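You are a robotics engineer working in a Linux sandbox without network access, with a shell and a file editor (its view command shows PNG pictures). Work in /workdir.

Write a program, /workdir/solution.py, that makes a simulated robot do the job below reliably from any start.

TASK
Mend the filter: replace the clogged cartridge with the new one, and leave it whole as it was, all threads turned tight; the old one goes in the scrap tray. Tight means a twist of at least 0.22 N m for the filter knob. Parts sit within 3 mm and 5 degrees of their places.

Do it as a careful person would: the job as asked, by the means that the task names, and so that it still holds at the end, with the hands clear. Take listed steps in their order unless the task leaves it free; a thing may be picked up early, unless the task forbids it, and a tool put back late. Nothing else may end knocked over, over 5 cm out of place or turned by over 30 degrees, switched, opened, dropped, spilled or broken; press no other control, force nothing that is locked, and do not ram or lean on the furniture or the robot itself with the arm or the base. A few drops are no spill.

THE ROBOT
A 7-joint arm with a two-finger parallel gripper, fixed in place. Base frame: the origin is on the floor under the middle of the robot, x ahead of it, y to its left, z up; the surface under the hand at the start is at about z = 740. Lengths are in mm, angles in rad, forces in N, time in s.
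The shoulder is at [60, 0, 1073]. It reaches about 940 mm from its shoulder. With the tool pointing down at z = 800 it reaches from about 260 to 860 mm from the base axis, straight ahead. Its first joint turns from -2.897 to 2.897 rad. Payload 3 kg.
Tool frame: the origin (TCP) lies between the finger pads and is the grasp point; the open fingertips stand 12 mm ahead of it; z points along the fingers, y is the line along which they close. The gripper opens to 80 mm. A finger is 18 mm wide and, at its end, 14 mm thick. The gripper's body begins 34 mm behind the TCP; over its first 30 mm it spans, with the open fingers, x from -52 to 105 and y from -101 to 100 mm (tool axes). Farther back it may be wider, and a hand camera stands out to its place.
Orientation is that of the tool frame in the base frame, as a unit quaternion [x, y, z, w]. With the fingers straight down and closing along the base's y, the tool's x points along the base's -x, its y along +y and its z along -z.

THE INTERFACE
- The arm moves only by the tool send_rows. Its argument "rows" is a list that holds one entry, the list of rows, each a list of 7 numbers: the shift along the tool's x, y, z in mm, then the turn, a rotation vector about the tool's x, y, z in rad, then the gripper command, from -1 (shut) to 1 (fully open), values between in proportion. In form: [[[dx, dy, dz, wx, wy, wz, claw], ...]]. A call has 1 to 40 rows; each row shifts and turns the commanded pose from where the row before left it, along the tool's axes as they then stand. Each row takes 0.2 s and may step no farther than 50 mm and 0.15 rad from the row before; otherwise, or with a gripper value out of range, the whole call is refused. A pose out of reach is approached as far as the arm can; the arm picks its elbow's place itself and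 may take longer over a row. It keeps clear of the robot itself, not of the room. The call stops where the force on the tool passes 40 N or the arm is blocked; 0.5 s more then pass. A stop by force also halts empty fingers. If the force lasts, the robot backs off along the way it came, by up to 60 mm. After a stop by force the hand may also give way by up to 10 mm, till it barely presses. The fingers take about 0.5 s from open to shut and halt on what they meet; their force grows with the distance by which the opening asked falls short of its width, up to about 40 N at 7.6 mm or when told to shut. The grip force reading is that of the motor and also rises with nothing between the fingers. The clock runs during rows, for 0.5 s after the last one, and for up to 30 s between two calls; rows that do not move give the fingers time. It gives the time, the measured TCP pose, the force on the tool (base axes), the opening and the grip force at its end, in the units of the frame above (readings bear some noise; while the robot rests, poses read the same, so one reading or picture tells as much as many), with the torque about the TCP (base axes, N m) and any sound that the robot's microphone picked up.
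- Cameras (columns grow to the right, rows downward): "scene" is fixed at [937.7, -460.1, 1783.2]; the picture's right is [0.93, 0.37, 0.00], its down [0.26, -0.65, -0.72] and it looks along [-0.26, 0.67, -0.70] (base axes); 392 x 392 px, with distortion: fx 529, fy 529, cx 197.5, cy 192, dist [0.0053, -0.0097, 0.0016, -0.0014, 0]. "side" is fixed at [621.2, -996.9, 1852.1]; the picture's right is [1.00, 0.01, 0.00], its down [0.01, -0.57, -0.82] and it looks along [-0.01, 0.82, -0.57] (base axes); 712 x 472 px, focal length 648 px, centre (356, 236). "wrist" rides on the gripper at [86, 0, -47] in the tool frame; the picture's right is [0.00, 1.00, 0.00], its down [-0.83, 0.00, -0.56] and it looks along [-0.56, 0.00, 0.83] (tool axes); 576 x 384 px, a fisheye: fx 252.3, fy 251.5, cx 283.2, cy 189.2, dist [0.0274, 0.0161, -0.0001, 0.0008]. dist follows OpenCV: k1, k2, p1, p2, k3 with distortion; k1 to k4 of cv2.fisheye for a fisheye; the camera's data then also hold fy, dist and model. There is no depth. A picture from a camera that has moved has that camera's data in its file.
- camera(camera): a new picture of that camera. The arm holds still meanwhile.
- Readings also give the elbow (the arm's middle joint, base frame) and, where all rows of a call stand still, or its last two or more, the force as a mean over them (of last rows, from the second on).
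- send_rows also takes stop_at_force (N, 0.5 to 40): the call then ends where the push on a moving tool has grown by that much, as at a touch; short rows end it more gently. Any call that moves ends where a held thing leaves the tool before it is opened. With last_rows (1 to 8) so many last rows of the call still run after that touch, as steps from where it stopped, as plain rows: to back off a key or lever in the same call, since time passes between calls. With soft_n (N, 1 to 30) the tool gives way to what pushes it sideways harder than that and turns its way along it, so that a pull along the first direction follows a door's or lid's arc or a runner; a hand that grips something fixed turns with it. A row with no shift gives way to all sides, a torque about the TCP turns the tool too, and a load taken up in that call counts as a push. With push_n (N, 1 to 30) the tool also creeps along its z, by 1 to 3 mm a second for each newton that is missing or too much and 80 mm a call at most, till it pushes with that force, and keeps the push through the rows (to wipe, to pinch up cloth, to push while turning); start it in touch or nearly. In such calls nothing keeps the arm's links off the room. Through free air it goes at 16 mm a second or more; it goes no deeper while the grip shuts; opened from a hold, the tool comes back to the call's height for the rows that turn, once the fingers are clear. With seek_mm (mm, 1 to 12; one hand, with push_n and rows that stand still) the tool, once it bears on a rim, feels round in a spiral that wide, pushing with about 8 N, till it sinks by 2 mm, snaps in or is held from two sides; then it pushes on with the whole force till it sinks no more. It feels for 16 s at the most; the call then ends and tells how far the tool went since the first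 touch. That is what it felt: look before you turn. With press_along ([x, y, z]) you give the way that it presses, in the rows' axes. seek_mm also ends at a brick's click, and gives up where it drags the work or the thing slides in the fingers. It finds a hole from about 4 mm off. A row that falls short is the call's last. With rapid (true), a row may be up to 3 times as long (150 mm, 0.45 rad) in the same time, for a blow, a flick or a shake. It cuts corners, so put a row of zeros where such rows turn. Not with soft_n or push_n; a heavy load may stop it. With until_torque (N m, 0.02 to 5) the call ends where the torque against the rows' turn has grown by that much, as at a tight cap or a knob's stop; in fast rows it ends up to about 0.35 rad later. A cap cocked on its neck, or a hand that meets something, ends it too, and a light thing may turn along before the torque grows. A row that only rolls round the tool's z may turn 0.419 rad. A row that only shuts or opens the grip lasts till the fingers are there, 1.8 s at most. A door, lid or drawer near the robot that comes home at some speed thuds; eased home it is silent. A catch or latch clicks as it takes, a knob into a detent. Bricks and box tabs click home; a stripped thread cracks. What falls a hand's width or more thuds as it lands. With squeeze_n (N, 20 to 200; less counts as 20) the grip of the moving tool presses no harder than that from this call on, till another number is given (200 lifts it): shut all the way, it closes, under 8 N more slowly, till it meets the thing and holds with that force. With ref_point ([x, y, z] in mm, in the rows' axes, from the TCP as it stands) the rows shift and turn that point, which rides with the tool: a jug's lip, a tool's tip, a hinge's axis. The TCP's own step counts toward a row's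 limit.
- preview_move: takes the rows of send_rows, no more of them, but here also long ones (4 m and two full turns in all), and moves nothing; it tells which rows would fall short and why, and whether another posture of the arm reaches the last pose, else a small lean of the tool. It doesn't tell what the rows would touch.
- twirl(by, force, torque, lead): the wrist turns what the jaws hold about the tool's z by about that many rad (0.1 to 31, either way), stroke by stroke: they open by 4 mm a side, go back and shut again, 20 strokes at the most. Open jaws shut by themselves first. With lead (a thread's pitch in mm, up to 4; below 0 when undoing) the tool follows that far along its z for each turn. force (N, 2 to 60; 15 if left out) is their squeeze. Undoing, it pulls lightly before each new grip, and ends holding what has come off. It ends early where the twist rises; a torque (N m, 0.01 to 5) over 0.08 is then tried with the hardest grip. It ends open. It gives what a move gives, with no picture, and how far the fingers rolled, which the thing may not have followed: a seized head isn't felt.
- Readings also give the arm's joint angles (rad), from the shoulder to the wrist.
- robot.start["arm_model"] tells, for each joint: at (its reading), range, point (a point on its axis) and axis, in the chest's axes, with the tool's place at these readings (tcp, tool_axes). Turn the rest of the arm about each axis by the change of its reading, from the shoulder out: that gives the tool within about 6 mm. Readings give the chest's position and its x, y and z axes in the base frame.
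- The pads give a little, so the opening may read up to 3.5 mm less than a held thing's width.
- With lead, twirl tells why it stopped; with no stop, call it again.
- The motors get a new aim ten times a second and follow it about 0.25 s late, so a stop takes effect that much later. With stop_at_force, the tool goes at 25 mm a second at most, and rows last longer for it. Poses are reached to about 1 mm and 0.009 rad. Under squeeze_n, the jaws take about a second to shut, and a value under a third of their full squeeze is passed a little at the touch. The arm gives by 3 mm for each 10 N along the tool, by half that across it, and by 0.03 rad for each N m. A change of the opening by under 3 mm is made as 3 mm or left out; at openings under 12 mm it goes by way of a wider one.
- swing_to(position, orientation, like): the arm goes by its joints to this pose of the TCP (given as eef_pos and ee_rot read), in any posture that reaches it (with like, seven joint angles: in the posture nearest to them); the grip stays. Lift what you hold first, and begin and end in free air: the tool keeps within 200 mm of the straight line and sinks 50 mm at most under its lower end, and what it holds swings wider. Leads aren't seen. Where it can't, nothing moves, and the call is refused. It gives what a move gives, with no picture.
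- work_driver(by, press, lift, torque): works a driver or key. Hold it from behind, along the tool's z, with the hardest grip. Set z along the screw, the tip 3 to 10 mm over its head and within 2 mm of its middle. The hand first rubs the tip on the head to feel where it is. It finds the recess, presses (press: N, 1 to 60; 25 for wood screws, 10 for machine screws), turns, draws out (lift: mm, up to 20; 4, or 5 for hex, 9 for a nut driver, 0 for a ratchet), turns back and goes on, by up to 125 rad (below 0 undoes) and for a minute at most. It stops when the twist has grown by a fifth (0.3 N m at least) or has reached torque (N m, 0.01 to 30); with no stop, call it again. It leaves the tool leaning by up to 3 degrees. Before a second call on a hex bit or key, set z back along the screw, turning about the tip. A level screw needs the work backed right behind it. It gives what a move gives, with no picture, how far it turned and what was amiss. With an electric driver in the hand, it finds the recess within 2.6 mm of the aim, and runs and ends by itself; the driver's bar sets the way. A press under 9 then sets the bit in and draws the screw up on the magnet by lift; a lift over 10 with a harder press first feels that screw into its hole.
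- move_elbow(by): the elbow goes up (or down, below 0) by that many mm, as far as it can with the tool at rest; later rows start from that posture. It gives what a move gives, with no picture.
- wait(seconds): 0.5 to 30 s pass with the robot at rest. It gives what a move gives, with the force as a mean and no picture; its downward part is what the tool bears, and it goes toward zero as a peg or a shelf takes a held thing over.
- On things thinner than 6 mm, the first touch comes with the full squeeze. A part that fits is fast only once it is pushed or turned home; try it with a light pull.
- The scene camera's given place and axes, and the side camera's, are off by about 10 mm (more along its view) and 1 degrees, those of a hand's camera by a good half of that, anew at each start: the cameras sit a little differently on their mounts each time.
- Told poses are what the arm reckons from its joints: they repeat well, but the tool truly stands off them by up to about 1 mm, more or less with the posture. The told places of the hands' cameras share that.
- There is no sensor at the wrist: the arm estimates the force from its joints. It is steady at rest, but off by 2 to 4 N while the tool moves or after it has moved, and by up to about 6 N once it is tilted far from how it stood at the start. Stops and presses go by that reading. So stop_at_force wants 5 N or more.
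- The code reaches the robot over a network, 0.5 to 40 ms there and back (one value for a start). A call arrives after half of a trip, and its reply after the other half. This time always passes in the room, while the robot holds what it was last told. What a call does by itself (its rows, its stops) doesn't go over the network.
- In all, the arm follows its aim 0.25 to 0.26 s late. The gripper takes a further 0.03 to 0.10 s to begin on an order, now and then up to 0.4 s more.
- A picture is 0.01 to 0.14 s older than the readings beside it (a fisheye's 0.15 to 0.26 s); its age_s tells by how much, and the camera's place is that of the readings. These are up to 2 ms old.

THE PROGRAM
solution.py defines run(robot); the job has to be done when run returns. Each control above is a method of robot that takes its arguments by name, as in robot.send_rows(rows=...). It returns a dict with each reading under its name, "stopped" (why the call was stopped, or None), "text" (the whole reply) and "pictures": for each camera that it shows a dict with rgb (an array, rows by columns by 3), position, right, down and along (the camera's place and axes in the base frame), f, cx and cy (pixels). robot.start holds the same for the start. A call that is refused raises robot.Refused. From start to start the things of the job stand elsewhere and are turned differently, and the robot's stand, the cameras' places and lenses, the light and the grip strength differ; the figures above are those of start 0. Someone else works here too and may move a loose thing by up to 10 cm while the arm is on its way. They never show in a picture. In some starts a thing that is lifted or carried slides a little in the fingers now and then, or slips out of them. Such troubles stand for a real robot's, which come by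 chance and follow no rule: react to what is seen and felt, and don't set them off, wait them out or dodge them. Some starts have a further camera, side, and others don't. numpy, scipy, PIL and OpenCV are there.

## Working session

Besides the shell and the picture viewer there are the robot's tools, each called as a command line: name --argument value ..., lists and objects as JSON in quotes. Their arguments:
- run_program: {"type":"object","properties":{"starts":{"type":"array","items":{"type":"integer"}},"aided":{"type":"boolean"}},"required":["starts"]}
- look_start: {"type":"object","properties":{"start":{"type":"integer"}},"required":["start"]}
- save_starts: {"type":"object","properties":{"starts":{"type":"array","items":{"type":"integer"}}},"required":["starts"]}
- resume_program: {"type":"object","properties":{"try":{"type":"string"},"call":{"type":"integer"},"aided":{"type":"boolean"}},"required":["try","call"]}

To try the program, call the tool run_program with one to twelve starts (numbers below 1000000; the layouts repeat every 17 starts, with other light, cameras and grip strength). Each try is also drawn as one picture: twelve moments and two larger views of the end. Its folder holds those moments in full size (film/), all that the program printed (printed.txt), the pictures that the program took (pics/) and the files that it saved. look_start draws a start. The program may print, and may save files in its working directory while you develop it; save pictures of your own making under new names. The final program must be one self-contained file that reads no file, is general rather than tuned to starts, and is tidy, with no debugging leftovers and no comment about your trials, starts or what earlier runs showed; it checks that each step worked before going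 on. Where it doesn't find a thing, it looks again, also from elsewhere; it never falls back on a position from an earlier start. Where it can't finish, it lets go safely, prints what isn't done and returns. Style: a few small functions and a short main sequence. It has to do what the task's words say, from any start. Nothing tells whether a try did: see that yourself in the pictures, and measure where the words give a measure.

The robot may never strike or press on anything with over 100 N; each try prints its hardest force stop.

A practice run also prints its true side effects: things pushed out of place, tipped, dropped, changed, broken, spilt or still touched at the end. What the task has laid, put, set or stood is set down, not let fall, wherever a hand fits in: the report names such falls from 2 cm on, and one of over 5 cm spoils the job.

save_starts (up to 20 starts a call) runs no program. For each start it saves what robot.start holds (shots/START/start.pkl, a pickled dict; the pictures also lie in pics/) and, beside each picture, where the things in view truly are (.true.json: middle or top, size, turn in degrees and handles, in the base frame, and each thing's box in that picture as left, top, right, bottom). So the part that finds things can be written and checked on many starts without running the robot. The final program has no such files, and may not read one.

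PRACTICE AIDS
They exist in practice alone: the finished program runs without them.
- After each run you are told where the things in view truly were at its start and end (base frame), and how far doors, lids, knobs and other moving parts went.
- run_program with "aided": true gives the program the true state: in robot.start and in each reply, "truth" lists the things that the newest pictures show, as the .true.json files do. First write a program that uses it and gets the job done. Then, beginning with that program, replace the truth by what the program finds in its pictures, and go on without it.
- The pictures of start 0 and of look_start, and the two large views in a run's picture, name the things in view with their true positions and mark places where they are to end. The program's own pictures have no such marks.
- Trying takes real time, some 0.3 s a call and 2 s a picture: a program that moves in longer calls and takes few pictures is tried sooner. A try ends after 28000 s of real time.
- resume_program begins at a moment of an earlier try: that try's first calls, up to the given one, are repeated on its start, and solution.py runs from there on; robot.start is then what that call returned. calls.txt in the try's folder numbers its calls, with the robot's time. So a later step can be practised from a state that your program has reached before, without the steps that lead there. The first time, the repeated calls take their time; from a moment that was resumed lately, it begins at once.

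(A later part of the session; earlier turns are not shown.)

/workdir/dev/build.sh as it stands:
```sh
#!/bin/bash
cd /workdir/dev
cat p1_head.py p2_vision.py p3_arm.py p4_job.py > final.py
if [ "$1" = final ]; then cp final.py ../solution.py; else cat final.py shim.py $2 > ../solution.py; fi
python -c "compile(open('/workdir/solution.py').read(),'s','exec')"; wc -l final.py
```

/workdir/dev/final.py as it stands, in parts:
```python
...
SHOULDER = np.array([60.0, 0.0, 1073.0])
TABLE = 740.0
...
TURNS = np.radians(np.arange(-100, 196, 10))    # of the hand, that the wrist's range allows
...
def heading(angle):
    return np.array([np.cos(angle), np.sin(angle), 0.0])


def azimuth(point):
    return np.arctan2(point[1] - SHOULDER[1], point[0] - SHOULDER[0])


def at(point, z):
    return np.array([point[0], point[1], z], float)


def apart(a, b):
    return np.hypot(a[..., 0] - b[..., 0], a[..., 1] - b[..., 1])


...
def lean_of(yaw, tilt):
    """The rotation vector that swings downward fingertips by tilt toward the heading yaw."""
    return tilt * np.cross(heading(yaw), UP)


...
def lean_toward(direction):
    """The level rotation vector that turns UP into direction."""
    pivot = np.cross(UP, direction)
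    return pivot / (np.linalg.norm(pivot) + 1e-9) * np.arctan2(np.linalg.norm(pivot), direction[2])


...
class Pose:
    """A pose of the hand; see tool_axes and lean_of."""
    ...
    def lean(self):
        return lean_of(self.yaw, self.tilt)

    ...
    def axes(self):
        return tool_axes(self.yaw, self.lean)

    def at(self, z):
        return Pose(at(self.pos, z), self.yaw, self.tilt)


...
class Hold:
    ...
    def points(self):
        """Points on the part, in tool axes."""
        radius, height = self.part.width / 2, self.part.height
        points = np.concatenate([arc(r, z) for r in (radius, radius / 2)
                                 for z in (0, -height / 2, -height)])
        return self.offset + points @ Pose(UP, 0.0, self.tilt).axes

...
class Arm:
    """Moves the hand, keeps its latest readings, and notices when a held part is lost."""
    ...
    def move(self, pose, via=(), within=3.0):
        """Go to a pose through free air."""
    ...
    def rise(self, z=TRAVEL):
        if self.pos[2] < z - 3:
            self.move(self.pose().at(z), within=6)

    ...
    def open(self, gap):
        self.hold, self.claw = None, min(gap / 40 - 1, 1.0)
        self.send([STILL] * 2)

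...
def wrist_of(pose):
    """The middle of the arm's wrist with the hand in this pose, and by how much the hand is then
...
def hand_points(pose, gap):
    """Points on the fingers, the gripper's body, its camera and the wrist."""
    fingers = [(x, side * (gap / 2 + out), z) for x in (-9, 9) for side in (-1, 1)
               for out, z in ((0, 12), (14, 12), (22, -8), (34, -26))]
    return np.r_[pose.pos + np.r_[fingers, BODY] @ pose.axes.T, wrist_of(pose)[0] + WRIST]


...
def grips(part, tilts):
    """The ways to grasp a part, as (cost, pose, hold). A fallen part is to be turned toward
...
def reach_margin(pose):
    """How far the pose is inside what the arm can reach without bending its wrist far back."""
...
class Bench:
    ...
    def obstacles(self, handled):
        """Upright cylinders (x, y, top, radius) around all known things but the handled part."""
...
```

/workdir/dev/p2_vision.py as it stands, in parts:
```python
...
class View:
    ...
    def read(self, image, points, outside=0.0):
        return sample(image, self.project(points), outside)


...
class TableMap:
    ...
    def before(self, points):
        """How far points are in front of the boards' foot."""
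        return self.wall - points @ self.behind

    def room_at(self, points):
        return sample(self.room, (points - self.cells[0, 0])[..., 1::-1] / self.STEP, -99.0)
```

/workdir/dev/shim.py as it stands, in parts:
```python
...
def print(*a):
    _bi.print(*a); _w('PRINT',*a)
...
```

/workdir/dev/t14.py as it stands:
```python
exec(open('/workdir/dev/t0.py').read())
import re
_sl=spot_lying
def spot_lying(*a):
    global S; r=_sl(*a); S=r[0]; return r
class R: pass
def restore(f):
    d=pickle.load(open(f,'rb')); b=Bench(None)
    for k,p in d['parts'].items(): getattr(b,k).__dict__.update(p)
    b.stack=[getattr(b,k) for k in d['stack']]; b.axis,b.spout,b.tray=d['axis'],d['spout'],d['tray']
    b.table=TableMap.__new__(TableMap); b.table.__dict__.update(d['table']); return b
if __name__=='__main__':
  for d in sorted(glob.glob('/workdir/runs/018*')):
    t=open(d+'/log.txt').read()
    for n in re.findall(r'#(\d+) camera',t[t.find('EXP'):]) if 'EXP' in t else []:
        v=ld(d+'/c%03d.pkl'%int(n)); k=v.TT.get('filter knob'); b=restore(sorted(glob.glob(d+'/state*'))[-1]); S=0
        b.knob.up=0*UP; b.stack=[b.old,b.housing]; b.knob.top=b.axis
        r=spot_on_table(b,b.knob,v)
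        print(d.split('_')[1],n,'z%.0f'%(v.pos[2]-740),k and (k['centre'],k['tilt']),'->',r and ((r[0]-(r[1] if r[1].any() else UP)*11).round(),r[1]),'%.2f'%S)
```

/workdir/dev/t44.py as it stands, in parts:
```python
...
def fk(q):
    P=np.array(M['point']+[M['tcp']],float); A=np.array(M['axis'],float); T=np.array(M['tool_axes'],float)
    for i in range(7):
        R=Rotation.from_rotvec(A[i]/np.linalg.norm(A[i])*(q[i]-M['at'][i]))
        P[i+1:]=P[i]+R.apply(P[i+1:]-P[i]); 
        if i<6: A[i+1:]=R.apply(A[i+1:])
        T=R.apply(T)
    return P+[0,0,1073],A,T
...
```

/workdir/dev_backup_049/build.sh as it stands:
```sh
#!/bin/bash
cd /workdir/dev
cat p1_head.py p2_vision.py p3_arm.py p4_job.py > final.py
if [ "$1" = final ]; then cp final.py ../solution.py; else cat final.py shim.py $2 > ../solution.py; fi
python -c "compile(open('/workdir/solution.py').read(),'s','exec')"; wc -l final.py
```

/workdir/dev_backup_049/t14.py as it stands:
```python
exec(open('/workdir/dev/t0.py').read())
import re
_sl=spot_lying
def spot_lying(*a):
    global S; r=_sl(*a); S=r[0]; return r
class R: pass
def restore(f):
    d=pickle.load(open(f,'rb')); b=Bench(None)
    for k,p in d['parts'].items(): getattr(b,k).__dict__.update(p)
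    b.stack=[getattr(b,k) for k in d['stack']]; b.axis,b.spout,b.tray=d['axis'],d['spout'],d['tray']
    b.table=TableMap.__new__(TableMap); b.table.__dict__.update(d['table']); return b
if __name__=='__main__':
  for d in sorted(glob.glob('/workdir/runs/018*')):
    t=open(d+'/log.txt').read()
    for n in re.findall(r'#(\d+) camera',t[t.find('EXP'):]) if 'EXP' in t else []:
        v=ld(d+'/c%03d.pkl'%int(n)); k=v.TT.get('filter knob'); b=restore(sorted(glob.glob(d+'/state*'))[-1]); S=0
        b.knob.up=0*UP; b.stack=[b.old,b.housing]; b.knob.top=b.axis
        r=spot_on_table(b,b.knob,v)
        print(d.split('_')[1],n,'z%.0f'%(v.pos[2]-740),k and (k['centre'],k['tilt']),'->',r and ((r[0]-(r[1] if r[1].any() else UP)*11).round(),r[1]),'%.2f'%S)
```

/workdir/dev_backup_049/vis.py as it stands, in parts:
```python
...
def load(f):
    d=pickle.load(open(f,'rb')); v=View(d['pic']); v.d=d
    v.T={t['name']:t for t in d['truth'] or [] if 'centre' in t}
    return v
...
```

```bash
cd /workdir/dev; cat t35.py; cat ed.py; cat sum.py; cat x_drop.py; grep -h "leant" ../runs/018_start5/log.txt ../runs/02[012]_start13/log.txt | cut -c1-260 | head -20
```

```text
exec(open('/workdir/dev/t14.py').read().split("if __name__")[0])
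from multiprocessing import Pool
def state_at(d,label):
    L=open(d+'/log.txt').read().split('\n'); n=0
    for l in L:
        m=re.match(r'  #(\d+) ',l)
        if m: n=int(m.group(1))
        if l.startswith('>> '+label): return restore(d+'/state%03d.st'%n)
def best_room(b,p,posts):
    best=-99
    for cost,pose,hold in grips(p,TILTS):
        r=min(reach_margin(pose),reach_margin(pose.at(TRAVEL)))+10
        if r<best: continue
        points,others=hand_points(pose,p.opening),posts[apart(posts,pose.pos)>15]
        gaps=np.maximum(apart(points[:,None],others)-others[:,3],points[:,2:]-others[:,2])
        before,above=b.table.before(points),points[:,2]-TABLE
        best=max(best,min(r,gaps.min(),(before+.5*above).min()))
        if best>2: break
    return best
def job(a):
    d,label,name=a; b=state_at(d,label); p=getattr(b,name); rng=np.random.default_rng(hash(d)%1000); out=[]
    if name=='old': b.stack=[]; A,B=b.axis,b.tray.mean(0)
    else: A,B=p.top.copy(),b.axis
    while len(out)<40:
        m=at(A+(B-A)*rng.random()+rng.normal(0,45,3),TABLE+p.width/2); u=heading(rng.uniform(0,6.283))
        line=m+np.linspace(-.5,.5,9)[:,None]*p.height*u
        if apart(line,b.axis).min()<62+p.width/2-3 or b.table.before(line).min()<p.width/2-8 or apart(line,b.tray.mean(0)).min()<85: continue
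        if any(apart(line,o.top).min()<(o.width+p.width)/2 for o in b.loose_parts() if o is not p): continue
        p.top,p.up=m+u*p.height/2,u
        posts=b.obstacles(p); r0=best_room(b,p,posts)
        posts=np.r_[posts,[[*at(b.axis,RING_TOP),37]]]; posts[0,2]=SEAT+1
        out.append((r0,best_room(b,p,posts),b.table.before(m),apart(m,b.axis),apart(m,SHOULDER)))
    return np.array(out)
ds=sorted(glob.glob('/workdir/runs/047*')+glob.glob('/workdir/runs/049*'))
for label,name in (('put_on . new','new'),('put_on . housing','housing'),('scrap . clog','old')):
    dd=[d for d in ds if '>> '+label in open(d+'/log.txt').read()]
    with Pool(4) as P: R=np.concatenate(P.map(job,[(d,label,name) for d in dd]))
    print(name,len(R),'no grip at thresholds 2,0,-3,-6,-10,-20:',[round((R[:,0]<=t).mean(),3) for t in (2,0,-3,-6,-10,-20)],'refined',[round((R[:,1]<=t).mean(),3) for t in (2,0,-3,-6,-10,-20)])
    print(R[R[:,1]<-6][:12])
H='/workdir/dev/p1_head.py'; V='/workdir/dev/p2_vision.py'; A='/workdir/dev/p3_arm.py'; J='/workdir/dev/p4_job.py'; S='/workdir/dev/shim.py'
def sub(f,a,b):
    p=open(f).read(); assert p.count(a)==1,(f,a,p.count(a)); open(f,'w').write(p.replace(a,b))
def between(f,a,b,new):
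    p=open(f).read(); assert p.count(a)==1,(f,a,p.count(a)); i=p.index(a); j=p.index(b,i+1) if b else len(p); open(f,'w').write(p[:i]+new+p[j:])
import sys,glob,re
for d in sorted(sum([glob.glob('/workdir/runs/%s*'%a) for a in sys.argv[1:]],[]),key=lambda d:(d.split('/')[-1][:3],int(d.split('start')[1].split('_')[0]))):
    L=open(d+'/log.txt').read().split('\n'); o=[]; step=''; tw=[]; prev=None
    for i,l in enumerate(L):
        if re.match('>> (take_off|scrap|put_on|tighten) ',l): step=l.split()[1] if 'tighten' in l else l.split()[1][:3]+'-'+l.split()[3][:4]
        if re.match('>> (right_knob|make_room|grasp.*Hold)',l): o.append('   '+l[:150])
        if 'left the tool' in l or ('STOP' in l and not re.search('touch|come off|twist at|it sank',l)): o.append('   '+l.strip()[:220])
        if 'seek_mm' in l: o.append('   seek %s %s'%(step,l[l.index('STOP'):][:170] if 'STOP' in l else l))
        if l.startswith('PRINT') and 'closed tight' not in l: o.append('  '+l)
        m=re.search(r'check_hold.*offset \[(.*)\] tilt (\S+)',l)
        if m: o.append('H %s:%s/%s'%(step[:9],','.join('%.1f'%float(x) for x in m.group(1).split()[::2]),m.group(2)))
        if l.startswith('INJECT'): o.append('  '+l)
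        if 'Traceback' in l or 'REFUSED' in l: o.append(l)
        if step=='tighten' and ' send ' in l:
            tz=float(re.search(r'Tz (\S+)',l).group(1))
            if re.search(r' 1\dr .*c-1',l): prev=tz
            elif prev is not None and 'c0.' in l: tw.append(round(prev-tz,2)); prev=None
    print(d.split('/')[-1],L[-2],'twists',tw)
    print('   '+' '.join(x[2:] for x in o if x[0]=='H'))
    for x in o:
        if x[0]!='H': print(x)

# test fixture: lets go of the part at a random place of one or two carries
_move=Arm.move; _plan={}; _count={}
def _move2(s,pose,via=(),within=3.0):
    if s.hold and len(via):
        n=s.hold.part.name; k=_count[n]=_count.get(n,0)+1
        if (n,k) in _plan:
            rows=s.rows_through([*via,pose],12); m=max(1,int(len(rows)*_plan.pop((n,k)))); h=s.hold
            s.send(rows[:m]); s.hold=None; _w('INJECT drop',n,k,'at',s.pos,'bottom',(s.pos+h.points()@s.axes.T)[:,2].min()-740)
            s.claw=(h.part.width+5)/40-1; s.send((rows[m:]+[STILL]*3)[:3]); s.hold=h; s.claw=-1.0; s.send([STILL]*3)
            via=()
    return _move(s,pose,via,within)
Arm.move=_move2
_run2=run
def run(robot):
    rng=np.random.default_rng(int(abs(robot.start['pictures']['scene']['position'][0])*10)+SEED)
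    for i in rng.choice(len(CASES),COUNT,replace=False): _plan[CASES[i]]=rng.uniform(0.1,1)
    _w('PLAN',_plan); _run2(robot)
ALL=[('knob',1),('housing',1),('clogged cartridge',1),('new cartridge',1),('housing',2),('knob',2)]
SEED=1; COUNT=2; CASES=ALL
  #81 send 15r [-32.4   0.6  27.5] c-1.00 {'stop_at_force': 7} t338.1 [563.5, 161.9, 780.4] F [1.9, 0.8, -1.0] Tz -0.05 gap 36.7 STOP stopped in row 13: the arm was blocked (hand on something outside) the wrist leant on something, up to 46 N | hardest press of
  #82 send 8r [-20.8  -1.8  11.7] c-1.00 {'stop_at_force': 7} t340.9 [562.7, 163.2, 776.9] F [2.0, 0.0, -0.7] Tz -0.16 gap 36.7 STOP stopped in row 8: the arm was blocked (hand on something outside) the wrist leant on something, up to 46 N | hardest press of b
  #83 send 7r [-18.   -3.3   9.7] c-1.00 {'stop_at_force': 7} t342.8 [570.5, 165.7, 767.7] F [-1.2, -0.3, -0.1] Tz -0.02 gap 36.7 STOP stopped in row 7: the arm was blocked (hand on something outside) the wrist leant on something, up to 46 N | hardest press of
  #84 send 4r [-6.  -0.1  9.4] c-1.00 {'stop_at_force': 7} t344.1 [572.5, 166.8, 767.2] F [0.5, -0.7, 0.0] Tz -0.11 gap 36.7 STOP stopped in row 4: the arm was blocked (hand on something outside) the wrist leant on something, up to 45 N | hardest press of base
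  #85 send 2r [0. 0. 0.] c0.75  t345.2 [572.3, 166.5, 766.8] F [0.5, -0.7, 0.2] Tz -0.09 gap 69.8  the wrist leant on something, up to 15 N | hardest press of base, trunk or arm so far: 46 N | stops so far: 4
  #86 send 12r [ 180.8   -1.5 -159.7] c0.75  t348.1 [573.7, 166.4, 1007.0] F [-1.2, 1.4, -1.5] Tz 0.08 gap 69.8  the wrist leant on something, up to 12 N | hardest press of base, trunk or arm so far: 46 N | stops so far: 4
  #195 send 27r [-76.8  -0.1 -22.5] c-1.00 {'stop_at_force': 7} t595.1 [581.0, 124.3, 851.9] F [0.0, -0.5, 4.2] Tz -0.22 gap 56.9 STOP stopped in row 22: the arm was blocked (hand on something outside) the wrist leant on something, up to 19 N | stops so far: 1
  #196 send 8r [-20.3  -0.1  -6.1] c-1.00 {'stop_at_force': 7} t596.3 [583.0, 123.5, 850.7] F [1.9, -2.7, 2.1] Tz -0.27 gap 56.9 STOP stopped in row 4: the arm was blocked (hand on something outside) the wrist leant on something, up to 32 N | stops so far: 2
  #197 send 7r [-19.8  -0.4  -3.7] c-1.00 {'stop_at_force': 7} t598.2 [583.0, 124.3, 846.8] F [2.7, -3.0, 1.8] Tz -0.39 gap 56.9 STOP stopped in row 7: the arm was blocked (hand on something outside) the wrist leant on something, up to 41 N | hardest press of 
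  #198 send 2r [0. 0. 0.] c1.00  t599.4 [583.3, 124.7, 846.7] F [2.3, -2.3, 3.7] Tz -0.27 gap 79.8  the wrist leant on something, up to 8 N | hardest press of base, trunk or arm so far: 39 N | stops so far: 3
  #189 send 12r [-27.    0.1  22.9] c1.00 {'stop_at_force': 7} t589.1 [712.3, 511.4, 771.1] F [-3.7, -0.9, -1.7] Tz -0.17 gap 79.8  the forearm leant on something, up to 11 N
  #190 send 2r [0. 0. 0.] c-1.00 {'squeeze_n': 30} t590.4 [712.0, 511.5, 771.3] F [-4.0, 4.0, 2.9] Tz -0.4 gap 58.0  the forearm leant on something, up to 14 N
  #64 send 35r [-85.5   0.2  59.5] c-1.00 {'stop_at_force': 7} t295.0 [610.0, 149.5, 764.3] F [1.6, -2.3, 0.3] Tz -0.12 gap 37.0 STOP stopped in row 32: the arm was blocked the wrist leant on something, up to 20 N | stops so far: 1
```

```bash
cd /workdir/dev; cat > t45.py <<'E'
exec(open('/workdir/dev/mc.py').read())
def detail(b,part,pose):
    posts=b.obstacles(part); points,others=hand_points(pose,part.opening),posts[apart(posts,pose.pos)>15]
    gaps=np.maximum(apart(points[:,None],others)-others[:,3],points[:,2:]-others[:,2]); before,above=b.table.before(points),points[:,2]-TABLE
    i,j=np.unravel_index(gaps.argmin(),gaps.shape)
    return 'gap %.0f (pt %d post %s) wall %.0f reach %.0f %.0f clut %d before %.0f'%(gaps.min(),i,others[j],(before+.5*above).min(),reach_margin(pose),reach_margin(pose.at(TRAVEL)),((b.table.room_at(points)<8)&(above<CLUTTER)).sum(),before.min())
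for d,n in (('051_start102015',138),('051_start102008',133),('051_start102001',120)):
    b=restore('/workdir/runs/%s/state%03d.st'%(d,n)); p=b.new; print(d,p.top,p.up,'axis',b.axis)
    o=sorted(grips(p,TILTS),key=lambda o:o[0]); k=0
    for c,pose,h in o:
        if abs(np.cross(heading(pose.yaw),p.up)[2])<0.01 and k<16: k+=1; print('  %.2f yaw-az %.0f tilt %.0f off %s down %.0f turn %.0f'%(c,np.degrees(pose.yaw-azimuth(pose.pos)),np.degrees(pose.tilt),h.offset,np.degrees(h.tilt+h.turn),np.degrees(h.turn)),detail(b,p,pose))
E
python t45.py
```

```text
051_start102015 [544.3 166.6 762. ] [-0.9 -0.3 -0. ] axis [774.6 228.9 862. ]
  2.06 yaw-az 0 tilt 25 off [ 5.4  0.  -2.5] down -65 turn 0 gap 41 (pt 34 post [553.2 283.2 765.    3. ]) wall 366 reach 4 55 clut 16 before 337
  2.07 yaw-az 0 tilt 20 off [ 5.6  0.  -2.1] down -70 turn 0 gap 39 (pt 58 post [545.2 293.  765.    3. ]) wall 366 reach 15 66 clut 15 before 334
  2.07 yaw-az 0 tilt 30 off [ 5.2  0.  -3. ] down -60 turn 0 gap 42 (pt 34 post [553.2 283.2 765.    3. ]) wall 366 reach -7 44 clut 31 before 341
  2.09 yaw-az 0 tilt 15 off [ 5.8  0.  -1.6] down -75 turn 0 gap 36 (pt 58 post [545.2 293.  765.    3. ]) wall 362 reach 27 76 clut 13 before 331
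  2.09 yaw-az 0 tilt 35 off [ 4.9  0.  -3.4] down -55 turn 0 gap 43 (pt 34 post [553.2 283.2 765.    3. ]) wall 367 reach -19 33 clut 42 before 344
  2.12 yaw-az 0 tilt 10 off [ 5.9  0.  -1. ] down -80 turn 0 gap 33 (pt 58 post [545.2 293.  765.    3. ]) wall 358 reach 38 86 clut 9 before 327
  2.13 yaw-az 180 tilt -50 off [-3.9 -0.  -4.6] down 40 turn 0 gap 43 (pt 82 post [545.2 293.  765.    3. ]) wall 368 reach -51 -3 clut 64 before 355
  2.18 yaw-az 0 tilt 5 off [ 6.   0.  -0.5] down -85 turn 0 gap 32 (pt 58 post [553.2 283.2 765.    3. ]) wall 354 reach 49 96 clut 9 before 312
  2.19 yaw-az 180 tilt -45 off [-4.2 -0.  -4.2] down 45 turn 0 gap 44 (pt 82 post [553.2 283.2 765.    3. ]) wall 367 reach -40 9 clut 54 before 352
  2.26 yaw-az 180 tilt -40 off [-4.6 -0.  -3.9] down 50 turn 0 gap 44 (pt 82 post [553.2 283.2 765.    3. ]) wall 367 reach -30 21 clut 52 before 346
  2.34 yaw-az 180 tilt -35 off [-4.9 -0.  -3.4] down 55 turn 0 gap 43 (pt 82 post [553.2 283.2 765.    3. ]) wall 367 reach -19 33 clut 36 before 338
  2.44 yaw-az 180 tilt -30 off [-5.2 -0.  -3. ] down 60 turn 0 gap 42 (pt 82 post [553.2 283.2 765.    3. ]) wall 366 reach -7 44 clut 25 before 329
  2.50 yaw-az 0 tilt 10 off [48.3 -0.  -8.5] down -70 turn 10 gap 29 (pt 78 post [553.2 283.2 765.    3. ]) wall 319 reach 44 88 clut 5 before 289
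  2.54 yaw-az 0 tilt 5 off [48.8 -0.  -4.3] down -75 turn 10 gap 29 (pt 38 post [673.7  90.  768.1  18.5]) wall 315 reach 55 98 clut 3 before 274
  2.56 yaw-az 180 tilt -25 off [-5.4 -0.  -2.5] down 65 turn 0 gap 41 (pt 82 post [553.2 283.2 765.    3. ]) wall 366 reach 4 55 clut 10 before 320
  2.59 yaw-az 0 tilt 0 off [ 6.  0. -0.] down -80 turn 10 gap 31 (pt 34 post [553.2 283.2 765.    3. ]) wall 350 reach 60 105 clut 9 before 296
051_start102008 [761.3 -18.6 762. ] [-0.2 -1.   0. ] axis [810.3 194.9 862. ]
  2.06 yaw-az 80 tilt 25 off [ 5.4  0.  -2.5] down -65 turn 0 gap 17 (pt 5 post [721.6  45.3 761.6  18.5]) wall 343 reach 85 94 clut 0 before 310
  2.07 yaw-az 80 tilt 20 off [ 5.6  0.  -2.1] down -70 turn 0 gap 18 (pt 5 post [721.6  45.3 761.6  18.5]) wall 339 reach 86 92 clut 0 before 306
  2.07 yaw-az 80 tilt 30 off [ 5.2  0.  -3. ] down -60 turn 0 gap 17 (pt 5 post [721.6  45.3 761.6  18.5]) wall 344 reach 85 96 clut 0 before 313
  2.09 yaw-az 80 tilt 15 off [ 5.8  0.  -1.6] down -75 turn 0 gap 19 (pt 5 post [721.6  45.3 761.6  18.5]) wall 335 reach 86 89 clut 0 before 303
  2.09 yaw-az 80 tilt 35 off [ 4.9  0.  -3.4] down -55 turn 0 gap 16 (pt 5 post [721.6  45.3 761.6  18.5]) wall 344 reach 85 98 clut 0 before 316
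  2.12 yaw-az 80 tilt 10 off [ 5.9  0.  -1. ] down -80 turn 0 gap 19 (pt 5 post [721.6  45.3 761.6  18.5]) wall 331 reach 88 86 clut 0 before 300
  2.13 yaw-az -100 tilt -50 off [-3.9 -0.  -4.6] down 40 turn 0 gap 15 (pt 9 post [721.6  45.3 761.6  18.5]) wall 346 reach 83 102 clut 15 before 327
  2.18 yaw-az 80 tilt 5 off [ 6.   0.  -0.5] down -85 turn 0 gap 20 (pt 5 post [721.6  45.3 761.6  18.5]) wall 327 reach 89 83 clut 0 before 293
  2.19 yaw-az -100 tilt -45 off [-4.2 -0.  -4.2] down 45 turn 0 gap 16 (pt 9 post [721.6  45.3 761.6  18.5]) wall 345 reach 86 101 clut 2 before 323
  2.26 yaw-az -100 tilt -40 off [-4.6 -0.  -3.9] down 50 turn 0 gap 16 (pt 9 post [721.6  45.3 761.6  18.5]) wall 345 reach 85 100 clut 1 before 320
  2.34 yaw-az -100 tilt -35 off [-4.9 -0.  -3.4] down 55 turn 0 gap 16 (pt 9 post [721.6  45.3 761.6  18.5]) wall 344 reach 85 98 clut 0 before 316
  2.44 yaw-az -100 tilt -30 off [-5.2 -0.  -3. ] down 60 turn 0 gap 17 (pt 9 post [721.6  45.3 761.6  18.5]) wall 344 reach 85 96 clut 0 before 313
  2.50 yaw-az 76 tilt 10 off [48.3  0.  -8.5] down -70 turn 10 gap -10 (pt 5 post [721.6  45.3 761.6  18.5]) wall 295 reach 84 79 clut 0 before 264
  2.54 yaw-az 76 tilt 5 off [48.8  0.  -4.3] down -75 turn 10 gap -11 (pt 5 post [721.6  45.3 761.6  18.5]) wall 291 reach 81 75 clut 0 before 257
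  2.56 yaw-az -100 tilt -25 off [-5.4 -0.  -2.5] down 65 turn 0 gap 17 (pt 9 post [721.6  45.3 761.6  18.5]) wall 343 reach 85 94 clut 0 before 305
  2.59 yaw-az 80 tilt 0 off [ 6.  0. -0.] down -80 turn 10 gap 21 (pt 5 post [721.6  45.3 761.6  18.5]) wall 323 reach 87 79 clut 0 before 277
051_start102001 [579.8 529.7 762. ] [1.  0.1 0. ] axis [385.5 547.5 862. ]
  2.06 yaw-az 138 tilt 25 off [ 5.4 -0.  -2.5] down -65 turn 0 gap 53 (pt 105 post [483.  530.4 815.    9. ]) wall -17 reach -18 -27 clut 22 before -82
  2.07 yaw-az 138 tilt 20 off [ 5.6 -0.  -2.1] down -70 turn 0 gap 48 (pt 105 post [483.  530.4 815.    9. ]) wall -10 reach -3 -13 clut 22 before -71
  2.07 yaw-az 138 tilt 30 off [ 5.2 -0.  -3. ] down -60 turn 0 gap 58 (pt 105 post [483.  530.4 815.    9. ]) wall -23 reach -33 -41 clut 29 before -92
  2.09 yaw-az 138 tilt 15 off [ 5.8 -0.  -1.6] down -75 turn 0 gap 42 (pt 105 post [483.  530.4 815.    9. ]) wall -2 reach 12 2 clut 18 before -60
  2.09 yaw-az 138 tilt 35 off [ 4.9 -0.  -3.4] down -55 turn 0 gap 64 (pt 105 post [483.  530.4 815.    9. ]) wall -28 reach -48 -54 clut 31 before -102
  2.12 yaw-az 138 tilt 10 off [ 5.9 -0.  -1. ] down -80 turn 0 gap 38 (pt 105 post [483.  530.4 815.    9. ]) wall 6 reach 26 16 clut 16 before -48
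  2.13 yaw-az -42 tilt -50 off [-3.9  0.  -4.6] down 40 turn 0 gap 58 (pt 117 post [483.  530.4 815.    9. ]) wall -73 reach -94 -91 clut 41 before -124
  2.18 yaw-az 138 tilt 5 off [ 6.  -0.  -0.5] down -85 turn 0 gap 33 (pt 105 post [483.  530.4 815.    9. ]) wall 10 reach 39 31 clut 14 before -36
  2.19 yaw-az -42 tilt -45 off [-4.2  0.  -4.2] down 45 turn 0 gap 51 (pt 117 post [483.  530.4 815.    9. ]) wall -59 reach -79 -80 clut 33 before -117
  2.26 yaw-az -42 tilt -40 off [-4.6  0.  -3.9] down 50 turn 0 gap 43 (pt 117 post [480.1 530.9 827.    9. ]) wall -44 reach -64 -67 clut 28 before -109
  2.34 yaw-az -42 tilt -35 off [-4.9  0.  -3.4] down 55 turn 0 gap 34 (pt 117 post [480.1 530.9 827.    9. ]) wall -28 reach -48 -54 clut 26 before -101
  2.44 yaw-az -42 tilt -30 off [-5.2  0.  -3. ] down 60 turn 0 gap 27 (pt 117 post [480.1 530.9 827.    9. ]) wall -12 reach -33 -41 clut 24 before -92
  2.50 yaw-az 135 tilt 10 off [48.3  0.  -8.5] down -70 turn 10 gap 0 (pt 105 post [480.1 530.9 827.    9. ]) wall 38 reach 58 48 clut 1 before -16
  2.54 yaw-az 135 tilt 5 off [48.8  0.  -4.3] down -75 turn 10 gap -2 (pt 105 post [483.  530.4 815.    9. ]) wall 42 reach 71 62 clut 1 before -4
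  2.56 yaw-az -42 tilt -25 off [-5.4  0.  -2.5] down 65 turn 0 gap 21 (pt 117 post [480.1 530.9 827.    9. ]) wall -4 reach -18 -27 clut 17 before -83
  2.59 yaw-az 138 tilt 0 off [ 6. -0. -0.] down -80 turn 10 gap 29 (pt 105 post [483.  530.4 815.    9. ]) wall 13 reach 52 45 clut 14 before -22
```

```bash
cd /workdir/dev; cat > x_ik.py <<'E'

def run(robot):
    arm=Arm(robot); rng=np.random.default_rng(1); out=[]; last={}
    rd=arm.read
    def read(r): last.update(r); rd(r)
    arm.read=read
    az0=azimuth(arm.pos); arm.rise(TABLE+330)
    while len(out)<90:
        pos=at(SHOULDER,TABLE+330)+heading(az0+rng.uniform(-.2,.2))*rng.uniform(380,600)
        pose=Pose(pos,azimuth(pos)+rng.choice(TURNS),np.radians(rng.uniform(20,60))*rng.choice([-1,1]))
        if reach_margin(pose)<-8: continue
        try:
            arm.move(Pose(pos,pose.yaw,0)); arm.move(pose); out.append((arm.pos,arm.yaw,arm.tilt,last['joint angles']))
        except Trouble as e: print(e,pose)
        if 'leant' in last['text']: print('leant',pose)
    _pk.dump(out,open('ik.pkl','wb'))
E
./build.sh dev x_ik.py
```

```text
1400 final.py
```

run_program --starts '[15]' --aided true

```text
start 15: the program ran to its end; ended at 721 s after 189 calls; force stops 0; side effects: none; picture: runs/055_start15/film.png
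truly, at the start (base frame, mm): cartridge middle [870.0, 131.0, 789.0], turned 92.0 degrees; clear filter housing middle [774.0, 230.0, 818.0], turned -45.0 degrees; filter knob middle [774.0, 230.0, 883.0], turned -45.0 degrees; clogged cartridge middle [774.0, 230.0, 813.0], turned -45.0 degrees; scrap tray top [556.0, 360.0, 744.0], turned -51.0 degrees
truly, at the end (base frame, mm): cartridge middle [870.0, 131.0, 789.0], turned 92.0 degrees; clear filter housing middle [774.0, 230.0, 818.0], turned -45.0 degrees; filter knob middle [774.0, 230.0, 883.0], turned -45.0 degrees; clogged cartridge middle [774.0, 230.0, 813.0], turned -45.0 degrees; scrap tray top [556.0, 360.0, 744.0], turned -51.0 degrees
```

```bash
cd /workdir/dev; cat ../runs/055_start15/printed.txt | head; cat > t46.py <<'E'
exec(open('/workdir/dev/t44.py').read().split("if __name__=='__main__':\n  ims")[0])
D=pickle.load(open('/workdir/runs/055_start15/ik.pkl','rb'))
for d in ('052_start102001','053_start102008','054_start102015'):
    a=pickle.load(open('/workdir/runs/%s/at.pkl'%d,'rb'))
    ax=Rotation.from_quat(a['r']).as_matrix(); lean=lean_toward(-ax[:,2]); left=Rotation.from_rotvec(-lean).apply(ax[:,1]); yaw=np.arctan2(-left[0],left[1])
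    D.append((np.array(a['p']),yaw,lean@lean_of(yaw,1),a['q']))
def new(pose,k=0.5):
    tool=pose.axes[:,2]; wrist,bend=wrist_of(pose); flange=pose.pos-207*tool
    ahead=heading(azimuth(wrist)); left=np.cross(UP,ahead)
    dip=np.arctan2(-tool[2],tool@ahead)-bend
    f=np.cos(dip)*ahead-np.sin(dip)*UP
    h=np.cross(f,tool); h=h+left*max(k-h@left,0); h-=tool*(h@tool); h/=np.linalg.norm(h)
    return flange-88*np.cross(h,tool)*-1,h,f
E=[]
for pos,yaw,tilt,q in D:
    pose=Pose(pos,yaw,tilt); P,A,T=fk(q); w,bend=wrist_of(pose); tool=pose.axes[:,2]; h0=np.cross((pos-207*tool-w)/88,tool)
    L=P[5]+85*A[5]; r=[np.linalg.norm(w-P[5]),np.linalg.norm(w+85*h0-L)]
    for k in (0.3,0.6):
        w1,h1,f=new(pose,k); r+=[np.linalg.norm(w1-P[5]),np.linalg.norm(w1+85*h1-L)]
    r+=[(w1+85*h1-L)[2],(w+85*h0-L)[2],np.degrees(np.arccos(f@A[4]/np.linalg.norm(A[4])))]
    E.append(r); print('yaw-az %4.0f tilt %3.0f bend %.2f q6 %.2f q5 %.2f elbow z %.0f'%(np.degrees(yaw-azimuth(pos)),np.degrees(tilt),bend,q[5],q[4],P[3][2]),np.array(r).round())
print(np.median(np.abs(E),0),np.percentile(np.abs(E),90,axis=0))
E
python t46.py
```

```text
yaw-az  -90 tilt -58 bend 1.42 q6 1.48 q5 0.94 elbow z 1354 [ 8. 12.  3.  3.  2.  3.  1. -2.  2.]
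yaw-az  -20 tilt  36 bend 0.22 q6 0.24 q5 -0.31 elbow z 1392 [22. 31. 39. 54. 14. 19. -0.  5. 11.]
yaw-az  150 tilt  42 bend 1.76 q6 1.74 q5 0.23 elbow z 1393 [ 7.  9.  3.  4.  3.  4. -1. -3.  2.]
yaw-az  -70 tilt -38 bend 1.50 q6 1.56 q5 0.65 elbow z 1362 [ 9. 12.  6.  7.  6.  7. -0. -1.  4.]
yaw-az  170 tilt -30 bend 0.34 q6 0.39 q5 -0.55 elbow z 1392 [35. 48.  7. 10. 19. 27.  4.  9.  3.]
yaw-az   40 tilt -59 bend 2.06 q6 2.03 q5 -0.48 elbow z 1357 [12. 17.  7. 10.  7. 10. -8. 13.  4.]
yaw-az  -20 tilt  31 bend 0.33 q6 0.36 q5 -0.39 elbow z 1399 [27. 38. 23. 31.  2.  3. -0.  4.  6.]
yaw-az   20 tilt  24 bend 0.53 q6 0.55 q5 0.29 elbow z 1391 [18. 25.  6.  8.  2.  3.  2. -9.  2.]
yaw-az   -0 tilt  57 bend -0.43 q6 -0.44 q5 0.04 elbow z 1394 [ 3.  5.  4.  5.  4.  5. -3. -3.  1.]
yaw-az  160 tilt -23 bend 0.55 q6 0.72 q5 -0.75 elbow z 1382 [46. 64. 25. 34. 28. 38.  0.  3. 13.]
yaw-az  -40 tilt  31 bend 0.51 q6 0.65 q5 -0.68 elbow z 1395 [43. 60.  8. 12.  1.  1. -0. -8.  4.]
yaw-az  100 tilt  50 bend 1.49 q6 1.56 q5 0.81 elbow z 1383 [ 8. 11.  3.  4.  3.  4. -0. -1.  4.]
yaw-az  -80 tilt  51 bend 1.06 q6 0.95 q5 -0.41 elbow z 1337 [ 1.  1. 36. 50. 35. 49. 35. -0. 27.]
yaw-az    0 tilt -23 bend 1.61 q6 1.67 q5 0.34 elbow z 1332 [22. 32. 22. 32. 22. 32. 10. 10. 15.]
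yaw-az  150 tilt  39 bend 1.92 q6 1.99 q5 0.48 elbow z 1302 [ 6.  9. 15. 21. 15. 21.  5.  2. 10.]
yaw-az  150 tilt  49 bend 1.88 q6 1.87 q5 0.29 elbow z 1388 [ 4.  6.  3.  4.  3.  4.  1. -2.  2.]
yaw-az   40 tilt -46 bend 1.81 q6 1.78 q5 -0.35 elbow z 1377 [ 9. 12.  1.  1.  1.  1.  0.  8.  1.]
yaw-az  160 tilt -39 bend 0.15 q6 0.28 q5 -0.84 elbow z 1393 [59. 83.  3.  4. 23. 33. -3.  4.  6.]
yaw-az   70 tilt  21 bend 0.92 q6 0.93 q5 0.31 elbow z 1398 [11. 15. 11. 17. 11. 17.  4. -4.  7.]
yaw-az  100 tilt  29 bend 1.23 q6 1.21 q5 0.37 elbow z 1397 [ 3.  3. 11. 16. 11. 16.  2. -1.  8.]
yaw-az  130 tilt  27 bend 1.43 q6 1.40 q5 0.20 elbow z 1397 [ 7. 10. 10. 15. 10. 15. -1. -1.  7.]
yaw-az -100 tilt  27 bend 1.21 q6 1.22 q5 -0.41 elbow z 1399 [ 8. 11.  6.  9.  6.  9.  4. -5.  4.]
yaw-az   90 tilt -37 bend 1.22 q6 1.28 q5 -0.65 elbow z 1395 [ 14.  20.   5.   5.   5.   5.   4. -11.   2.]
yaw-az  130 tilt -49 bend 0.30 q6 0.81 q5 -1.21 elbow z 1399 [ 77. 106.  15.  21.   5.   6.  -4. -49.  10.]
yaw-az  160 tilt  45 bend 1.93 q6 1.96 q5 0.27 elbow z 1351 [ 4.  6. 10. 14. 10. 14.  6.  3.  6.]
yaw-az  180 tilt  27 bend 1.60 q6 1.60 q5 0.01 elbow z 1387 [ 1.  1.  1.  1.  1.  1. -0. -0.  1.]
yaw-az  -60 tilt -23 bend 1.31 q6 1.32 q5 0.29 elbow z 1399 [3. 5. 4. 5. 4. 5. 1. 0. 2.]
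yaw-az  -50 tilt  25 bend 0.69 q6 0.77 q5 -0.53 elbow z 1396 [29. 40.  7.  9.  7.  9.  3. -5.  3.]
yaw-az   40 tilt  38 bend 0.36 q6 0.39 q5 0.34 elbow z 1379 [ 24.  33.  56.  78.  33.  46.  26. -20.  22.]
yaw-az  100 tilt  35 bend 1.33 q6 1.44 q5 0.70 elbow z 1367 [17. 23.  5.  7.  5.  7. -2. -4.  6.]
yaw-az  -60 tilt -28 bend 1.38 q6 1.38 q5 0.32 elbow z 1394 [1. 2. 6. 7. 6. 7. 0. 0. 3.]
yaw-az  110 tilt -43 bend 0.85 q6 1.18 q5 -1.00 elbow z 1396 [ 44.  61.   3.   4.   1.   2.   1. -35.   7.]
yaw-az  -60 tilt  50 bend 0.52 q6 0.95 q5 -1.12 elbow z 1394 [ 64.  89.  16.  22.   2.   3.   2. -50.   9.]
yaw-az  190 tilt  40 bend 2.06 q6 2.06 q5 -0.03 elbow z 1280 [ 7. 11.  2.  5.  2.  5.  3.  6.  2.]
yaw-az   60 tilt -25 bend 1.36 q6 1.38 q5 -0.36 elbow z 1391 [ 5.  8.  1.  1.  1.  1.  0. -3.  0.]
yaw-az  180 tilt -50 bend -0.25 q6 -0.25 q5 -0.31 elbow z 1396 [23. 33. 25. 35. 24. 34. 16. 15.  4.]
yaw-az  -80 tilt  36 bend 1.06 q6 0.94 q5 -0.07 elbow z 1344 [20. 28. 47. 67. 47. 67. 33. 12. 30.]
yaw-az  140 tilt -49 bend 0.10 q6 0.52 q5 -1.20 elbow z 1395 [ 88. 122.   9.  12.  16.  22. -13. -40.  14.]
yaw-az  180 tilt -54 bend -0.36 q6 -0.36 q5 0.14 elbow z 1398 [11. 15. 11. 15. 11. 15. -8. -8.  2.]
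yaw-az -100 tilt  48 bend 1.52 q6 1.33 q5 0.27 elbow z 1213 [55. 78. 58. 82. 58. 82. 53. 49. 40.]
yaw-az  -60 tilt -57 bend 1.87 q6 1.75 q5 0.56 elbow z 1373 [19. 27.  3.  5.  3.  5. -1. -4.  5.]
yaw-az  100 tilt  34 bend 1.35 q6 1.27 q5 0.18 elbow z 1337 [12. 17. 23. 32. 23. 32.  7.  4. 16.]
yaw-az   -0 tilt -40 bend 1.85 q6 1.90 q5 0.28 elbow z 1339 [28. 39. 28. 39. 28. 39. 20. 20. 18.]
yaw-az   70 tilt  32 bend 0.86 q6 0.88 q5 -0.46 elbow z 1286 [ 42.  60.  77. 108.  77. 108.  47.  30.  41.]
yaw-az  110 tilt -56 bend 0.81 q6 1.36 q5 -1.25 elbow z 1391 [ 52.  73.   6.   8.   1.   1.  -0. -55.  11.]
yaw-az   30 tilt  31 bend 0.45 q6 0.71 q5 -0.93 elbow z 1281 [ 57.  79. 102. 142.  92. 127.  61.  34.  41.]
yaw-az  -30 tilt  45 bend 0.06 q6 0.59 q5 -1.39 elbow z 1391 [ 92. 127.   6.   8.  34.  47. -21. -29.  12.]
yaw-az   10 tilt -38 bend 1.92 q6 2.03 q5 -0.47 elbow z 1291 [ 25.  35.  28.  39.  28.  39. -17. -15.  18.]
yaw-az  130 tilt -29 bend 0.64 q6 1.31 q5 -1.26 elbow z 1320 [ 66.  93.  22.  32.  26.  36. -13. -26.  35.]
yaw-az  100 tilt  44 bend 1.40 q6 1.32 q5 -0.49 elbow z 1175 [ 74. 103.  82. 114.  82. 114.  44.  43.  56.]
yaw-az  -80 tilt  31 bend 1.01 q6 1.12 q5 -0.64 elbow z 1390 [ 23.  33.   4.   6.   4.   6.   2. -14.   2.]
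yaw-az   60 tilt -58 bend 1.88 q6 2.00 q5 -0.81 elbow z 1363 [  3.   4.  19.  26.  19.  26. -22.  -3.  15.]
yaw-az  -80 tilt  45 bend 1.03 q6 1.26 q5 -0.93 elbow z 1384 [ 33.  46.   2.   3.   2.   3.   1. -29.   4.]
yaw-az    0 tilt  43 bend 0.03 q6 0.05 q5 0.47 elbow z 1380 [ 30.  41.  29.  40.  29.  41. -23. -23.   1.]
yaw-az  140 tilt -40 bend 0.32 q6 0.57 q5 -0.94 elbow z 1392 [ 64.  89.  17.  25.   7.  10.  -4. -20.   8.]
yaw-az  190 tilt -26 bend 0.45 q6 0.45 q5 0.16 elbow z 1399 [10. 15.  6.  8.  1.  1.  1. -5.  2.]
yaw-az  120 tilt -41 bend 0.70 q6 0.73 q5 -0.58 elbow z 1377 [ 24.  34.  33.  45.  28.  38.  21. -14.  20.]
yaw-az  -20 tilt  52 bend -0.19 q6 0.18 q5 -1.54 elbow z 1392 [115. 160.  43.  60.  73. 102. -41. -31.  16.]
yaw-az   10 tilt  21 bend 0.57 q6 0.58 q5 0.24 elbow z 1394 [15. 21.  5.  7.  7.  8. -2. -6.  2.]
yaw-az  -60 tilt -44 bend 1.65 q6 1.62 q5 0.51 elbow z 1385 [ 5.  7.  2.  2.  2.  2. -1. -1.  1.]
yaw-az  120 tilt -24 bend 0.82 q6 0.78 q5 -0.06 elbow z 1377 [ 6.  7. 37. 50. 37. 50. 12.  2. 19.]
yaw-az  -90 tilt  22 bend 1.09 q6 1.06 q5 0.12 elbow z 1358 [21. 29. 37. 51. 37. 51. 15.  8. 22.]
yaw-az  -50 tilt -35 bend 1.64 q6 1.55 q5 0.10 elbow z 1345 [24. 33. 22. 30. 22. 30. -0. -0. 14.]
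yaw-az  -50 tilt -37 bend 1.58 q6 1.63 q5 0.47 elbow z 1395 [ 7. 10.  7. 11.  7. 11.  2.  2.  6.]
yaw-az  -60 tilt -21 bend 1.37 q6 1.33 q5 0.03 elbow z 1355 [12. 18. 18. 25. 18. 25.  2.  1. 12.]
yaw-az  -20 tilt -58 bend 2.07 q6 2.02 q5 0.09 elbow z 1357 [ 27.  38.  18.  25.  18.  25.  -9. -15.  11.]
yaw-az  190 tilt -35 bend 0.21 q6 0.81 q5 -1.38 elbow z 1249 [ 75. 105. 106. 149.  92. 129.  44.  30.  46.]
yaw-az   30 tilt -24 bend 1.59 q6 1.72 q5 -0.57 elbow z 1322 [ 24.  33.  24.  34.  24.  34. -11. -11.  18.]
yaw-az  190 tilt -24 bend 0.47 q6 1.13 q5 -1.32 elbow z 1222 [ 70.  98.  84. 117.  81. 113.  27.  21.  53.]
yaw-az  100 tilt  45 bend 1.43 q6 1.32 q5 -0.48 elbow z 1162 [ 80. 113.  87. 122.  87. 122.  47.  46.  59.]
yaw-az  160 tilt  57 bend 2.37 q6 2.39 q5 -0.45 elbow z 1169 [ 69.  97.  51.  71.  51.  71.  -7. -18.  24.]
yaw-az  160 tilt -21 bend 0.59 q6 1.31 q5 -1.32 elbow z 1250 [70. 97. 53. 73. 54. 75. -3. -0. 48.]
yaw-az   20 tilt  58 bend -0.36 q6 0.15 q5 -1.92 elbow z 1275 [102. 142. 159. 222. 142. 198. 114.  49.  39.]
yaw-az   20 tilt -27 bend 1.65 q6 1.83 q5 -0.61 elbow z 1307 [ 32.  44.  33.  46.  33.  46. -16. -15.  24.]
yaw-az   40 tilt  40 bend 0.32 q6 0.64 q5 -1.04 elbow z 1230 [ 58.  80. 128. 177. 110. 152.  97.  48.  51.]
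yaw-az   30 tilt  39 bend 0.23 q6 0.54 q5 -1.10 elbow z 1270 [ 60.  84. 126. 175. 105. 147.  88.  44.  43.]
yaw-az   60 tilt -43 bend 1.61 q6 1.76 q5 -0.68 elbow z 1384 [ 16.  22.  17.  24.  17.  24. -16. -15.  14.]
yaw-az   50 tilt -58 bend 1.96 q6 2.09 q5 -0.72 elbow z 1352 [  5.   6.  22.  31.  22.  31. -25.  -5.  17.]
yaw-az  -60 tilt -22 bend 1.33 q6 1.33 q5 0.29 elbow z 1388 [ 5.  6.  2.  3.  2.  3. -0. -1.  1.]
yaw-az  101 tilt  19 bend 1.16 q6 1.24 q5 0.48 elbow z 1395 [20. 28.  8. 11.  8. 11. -1. -3.  6.]
yaw-az  -80 tilt  22 bend 1.04 q6 1.02 q5 0.25 elbow z 1334 [34. 48. 53. 73. 53. 73. 18. 10. 30.]
yaw-az   40 tilt -43 bend 1.75 q6 1.73 q5 -0.33 elbow z 1392 [ 7.  8.  2.  1.  2.  1. -0.  4.  0.]
yaw-az  -60 tilt -53 bend 1.79 q6 1.73 q5 0.58 elbow z 1383 [12. 16.  1.  1.  1.  1.  0. -2.  1.]
yaw-az  110 tilt  53 bend 1.68 q6 1.66 q5 0.68 elbow z 1395 [ 4.  6.  2.  2.  2.  2. -1. -1.  1.]
yaw-az   20 tilt -30 bend 1.68 q6 1.69 q5 -0.19 elbow z 1362 [ 1.  3.  2.  5.  2.  5. -2. -1.  3.]
yaw-az  -10 tilt -41 bend 1.91 q6 1.91 q5 0.04 elbow z 1347 [ 9. 11.  6.  7.  6.  7. -3. -4.  3.]
yaw-az  170 tilt -56 bend -0.41 q6 -0.40 q5 -0.33 elbow z 1379 [43. 59. 10. 14. 15. 20.  3. 18. 21.]
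yaw-az  -40 tilt -39 bend 1.71 q6 1.67 q5 0.25 elbow z 1381 [10. 15.  6.  9.  6.  9. -2. -3.  5.]
yaw-az  120 tilt -21 bend 0.83 q6 0.81 q5 0.04 elbow z 1378 [10. 13. 36. 50. 36. 50.  9.  2. 18.]
yaw-az  -70 tilt  52 bend 0.97 q6 0.79 q5 -0.35 elbow z 1322 [ 7. 11. 50. 71. 48. 67. 48.  6. 37.]
yaw-az  -30 tilt -84 bend 2.30 q6 2.62 q5 1.02 elbow z 1072 [16. 25. 43. 61. 43. 61. 40. 19. 28.]
yaw-az   88 tilt -74 bend 1.99 q6 1.49 q5 -0.81 elbow z 1087 [29. 33. 10. 19.  8. 16. -9. 32. 14.]
yaw-az   39 tilt -74 bend 2.32 q6 2.14 q5 -0.49 elbow z 1070 [31. 43.  5.  7.  5.  7. -6. 37.  5.]
[20.  28.5 11.3 16.9 11.4 16.9  3.8  7.6  7.9] [69.5 96.7 57.9 80.9 70.3 97.6 43.4 39.7 40. ]
```

```bash
cd /workdir/dev; python - <<'E'
s=open('x_ik.py').read()
s=s.replace("arm.move(pose); out.append((arm.pos,arm.yaw,arm.tilt,last['joint angles']))","arm.move(pose); e0,p0,t0=last['elbow'],arm.pos,last['t']; arm.read(robot.move_elbow(by=300)); out.append((arm.pos,arm.yaw,arm.tilt,last['joint angles'])); print(e0[2],last['elbow'][2],(arm.pos-p0).round(1),round(last['t']-t0,1),arm.stopped)")
open('x_ik.py','w').write(s)
E
./build.sh dev x_ik.py
```

```text
1400 final.py
```

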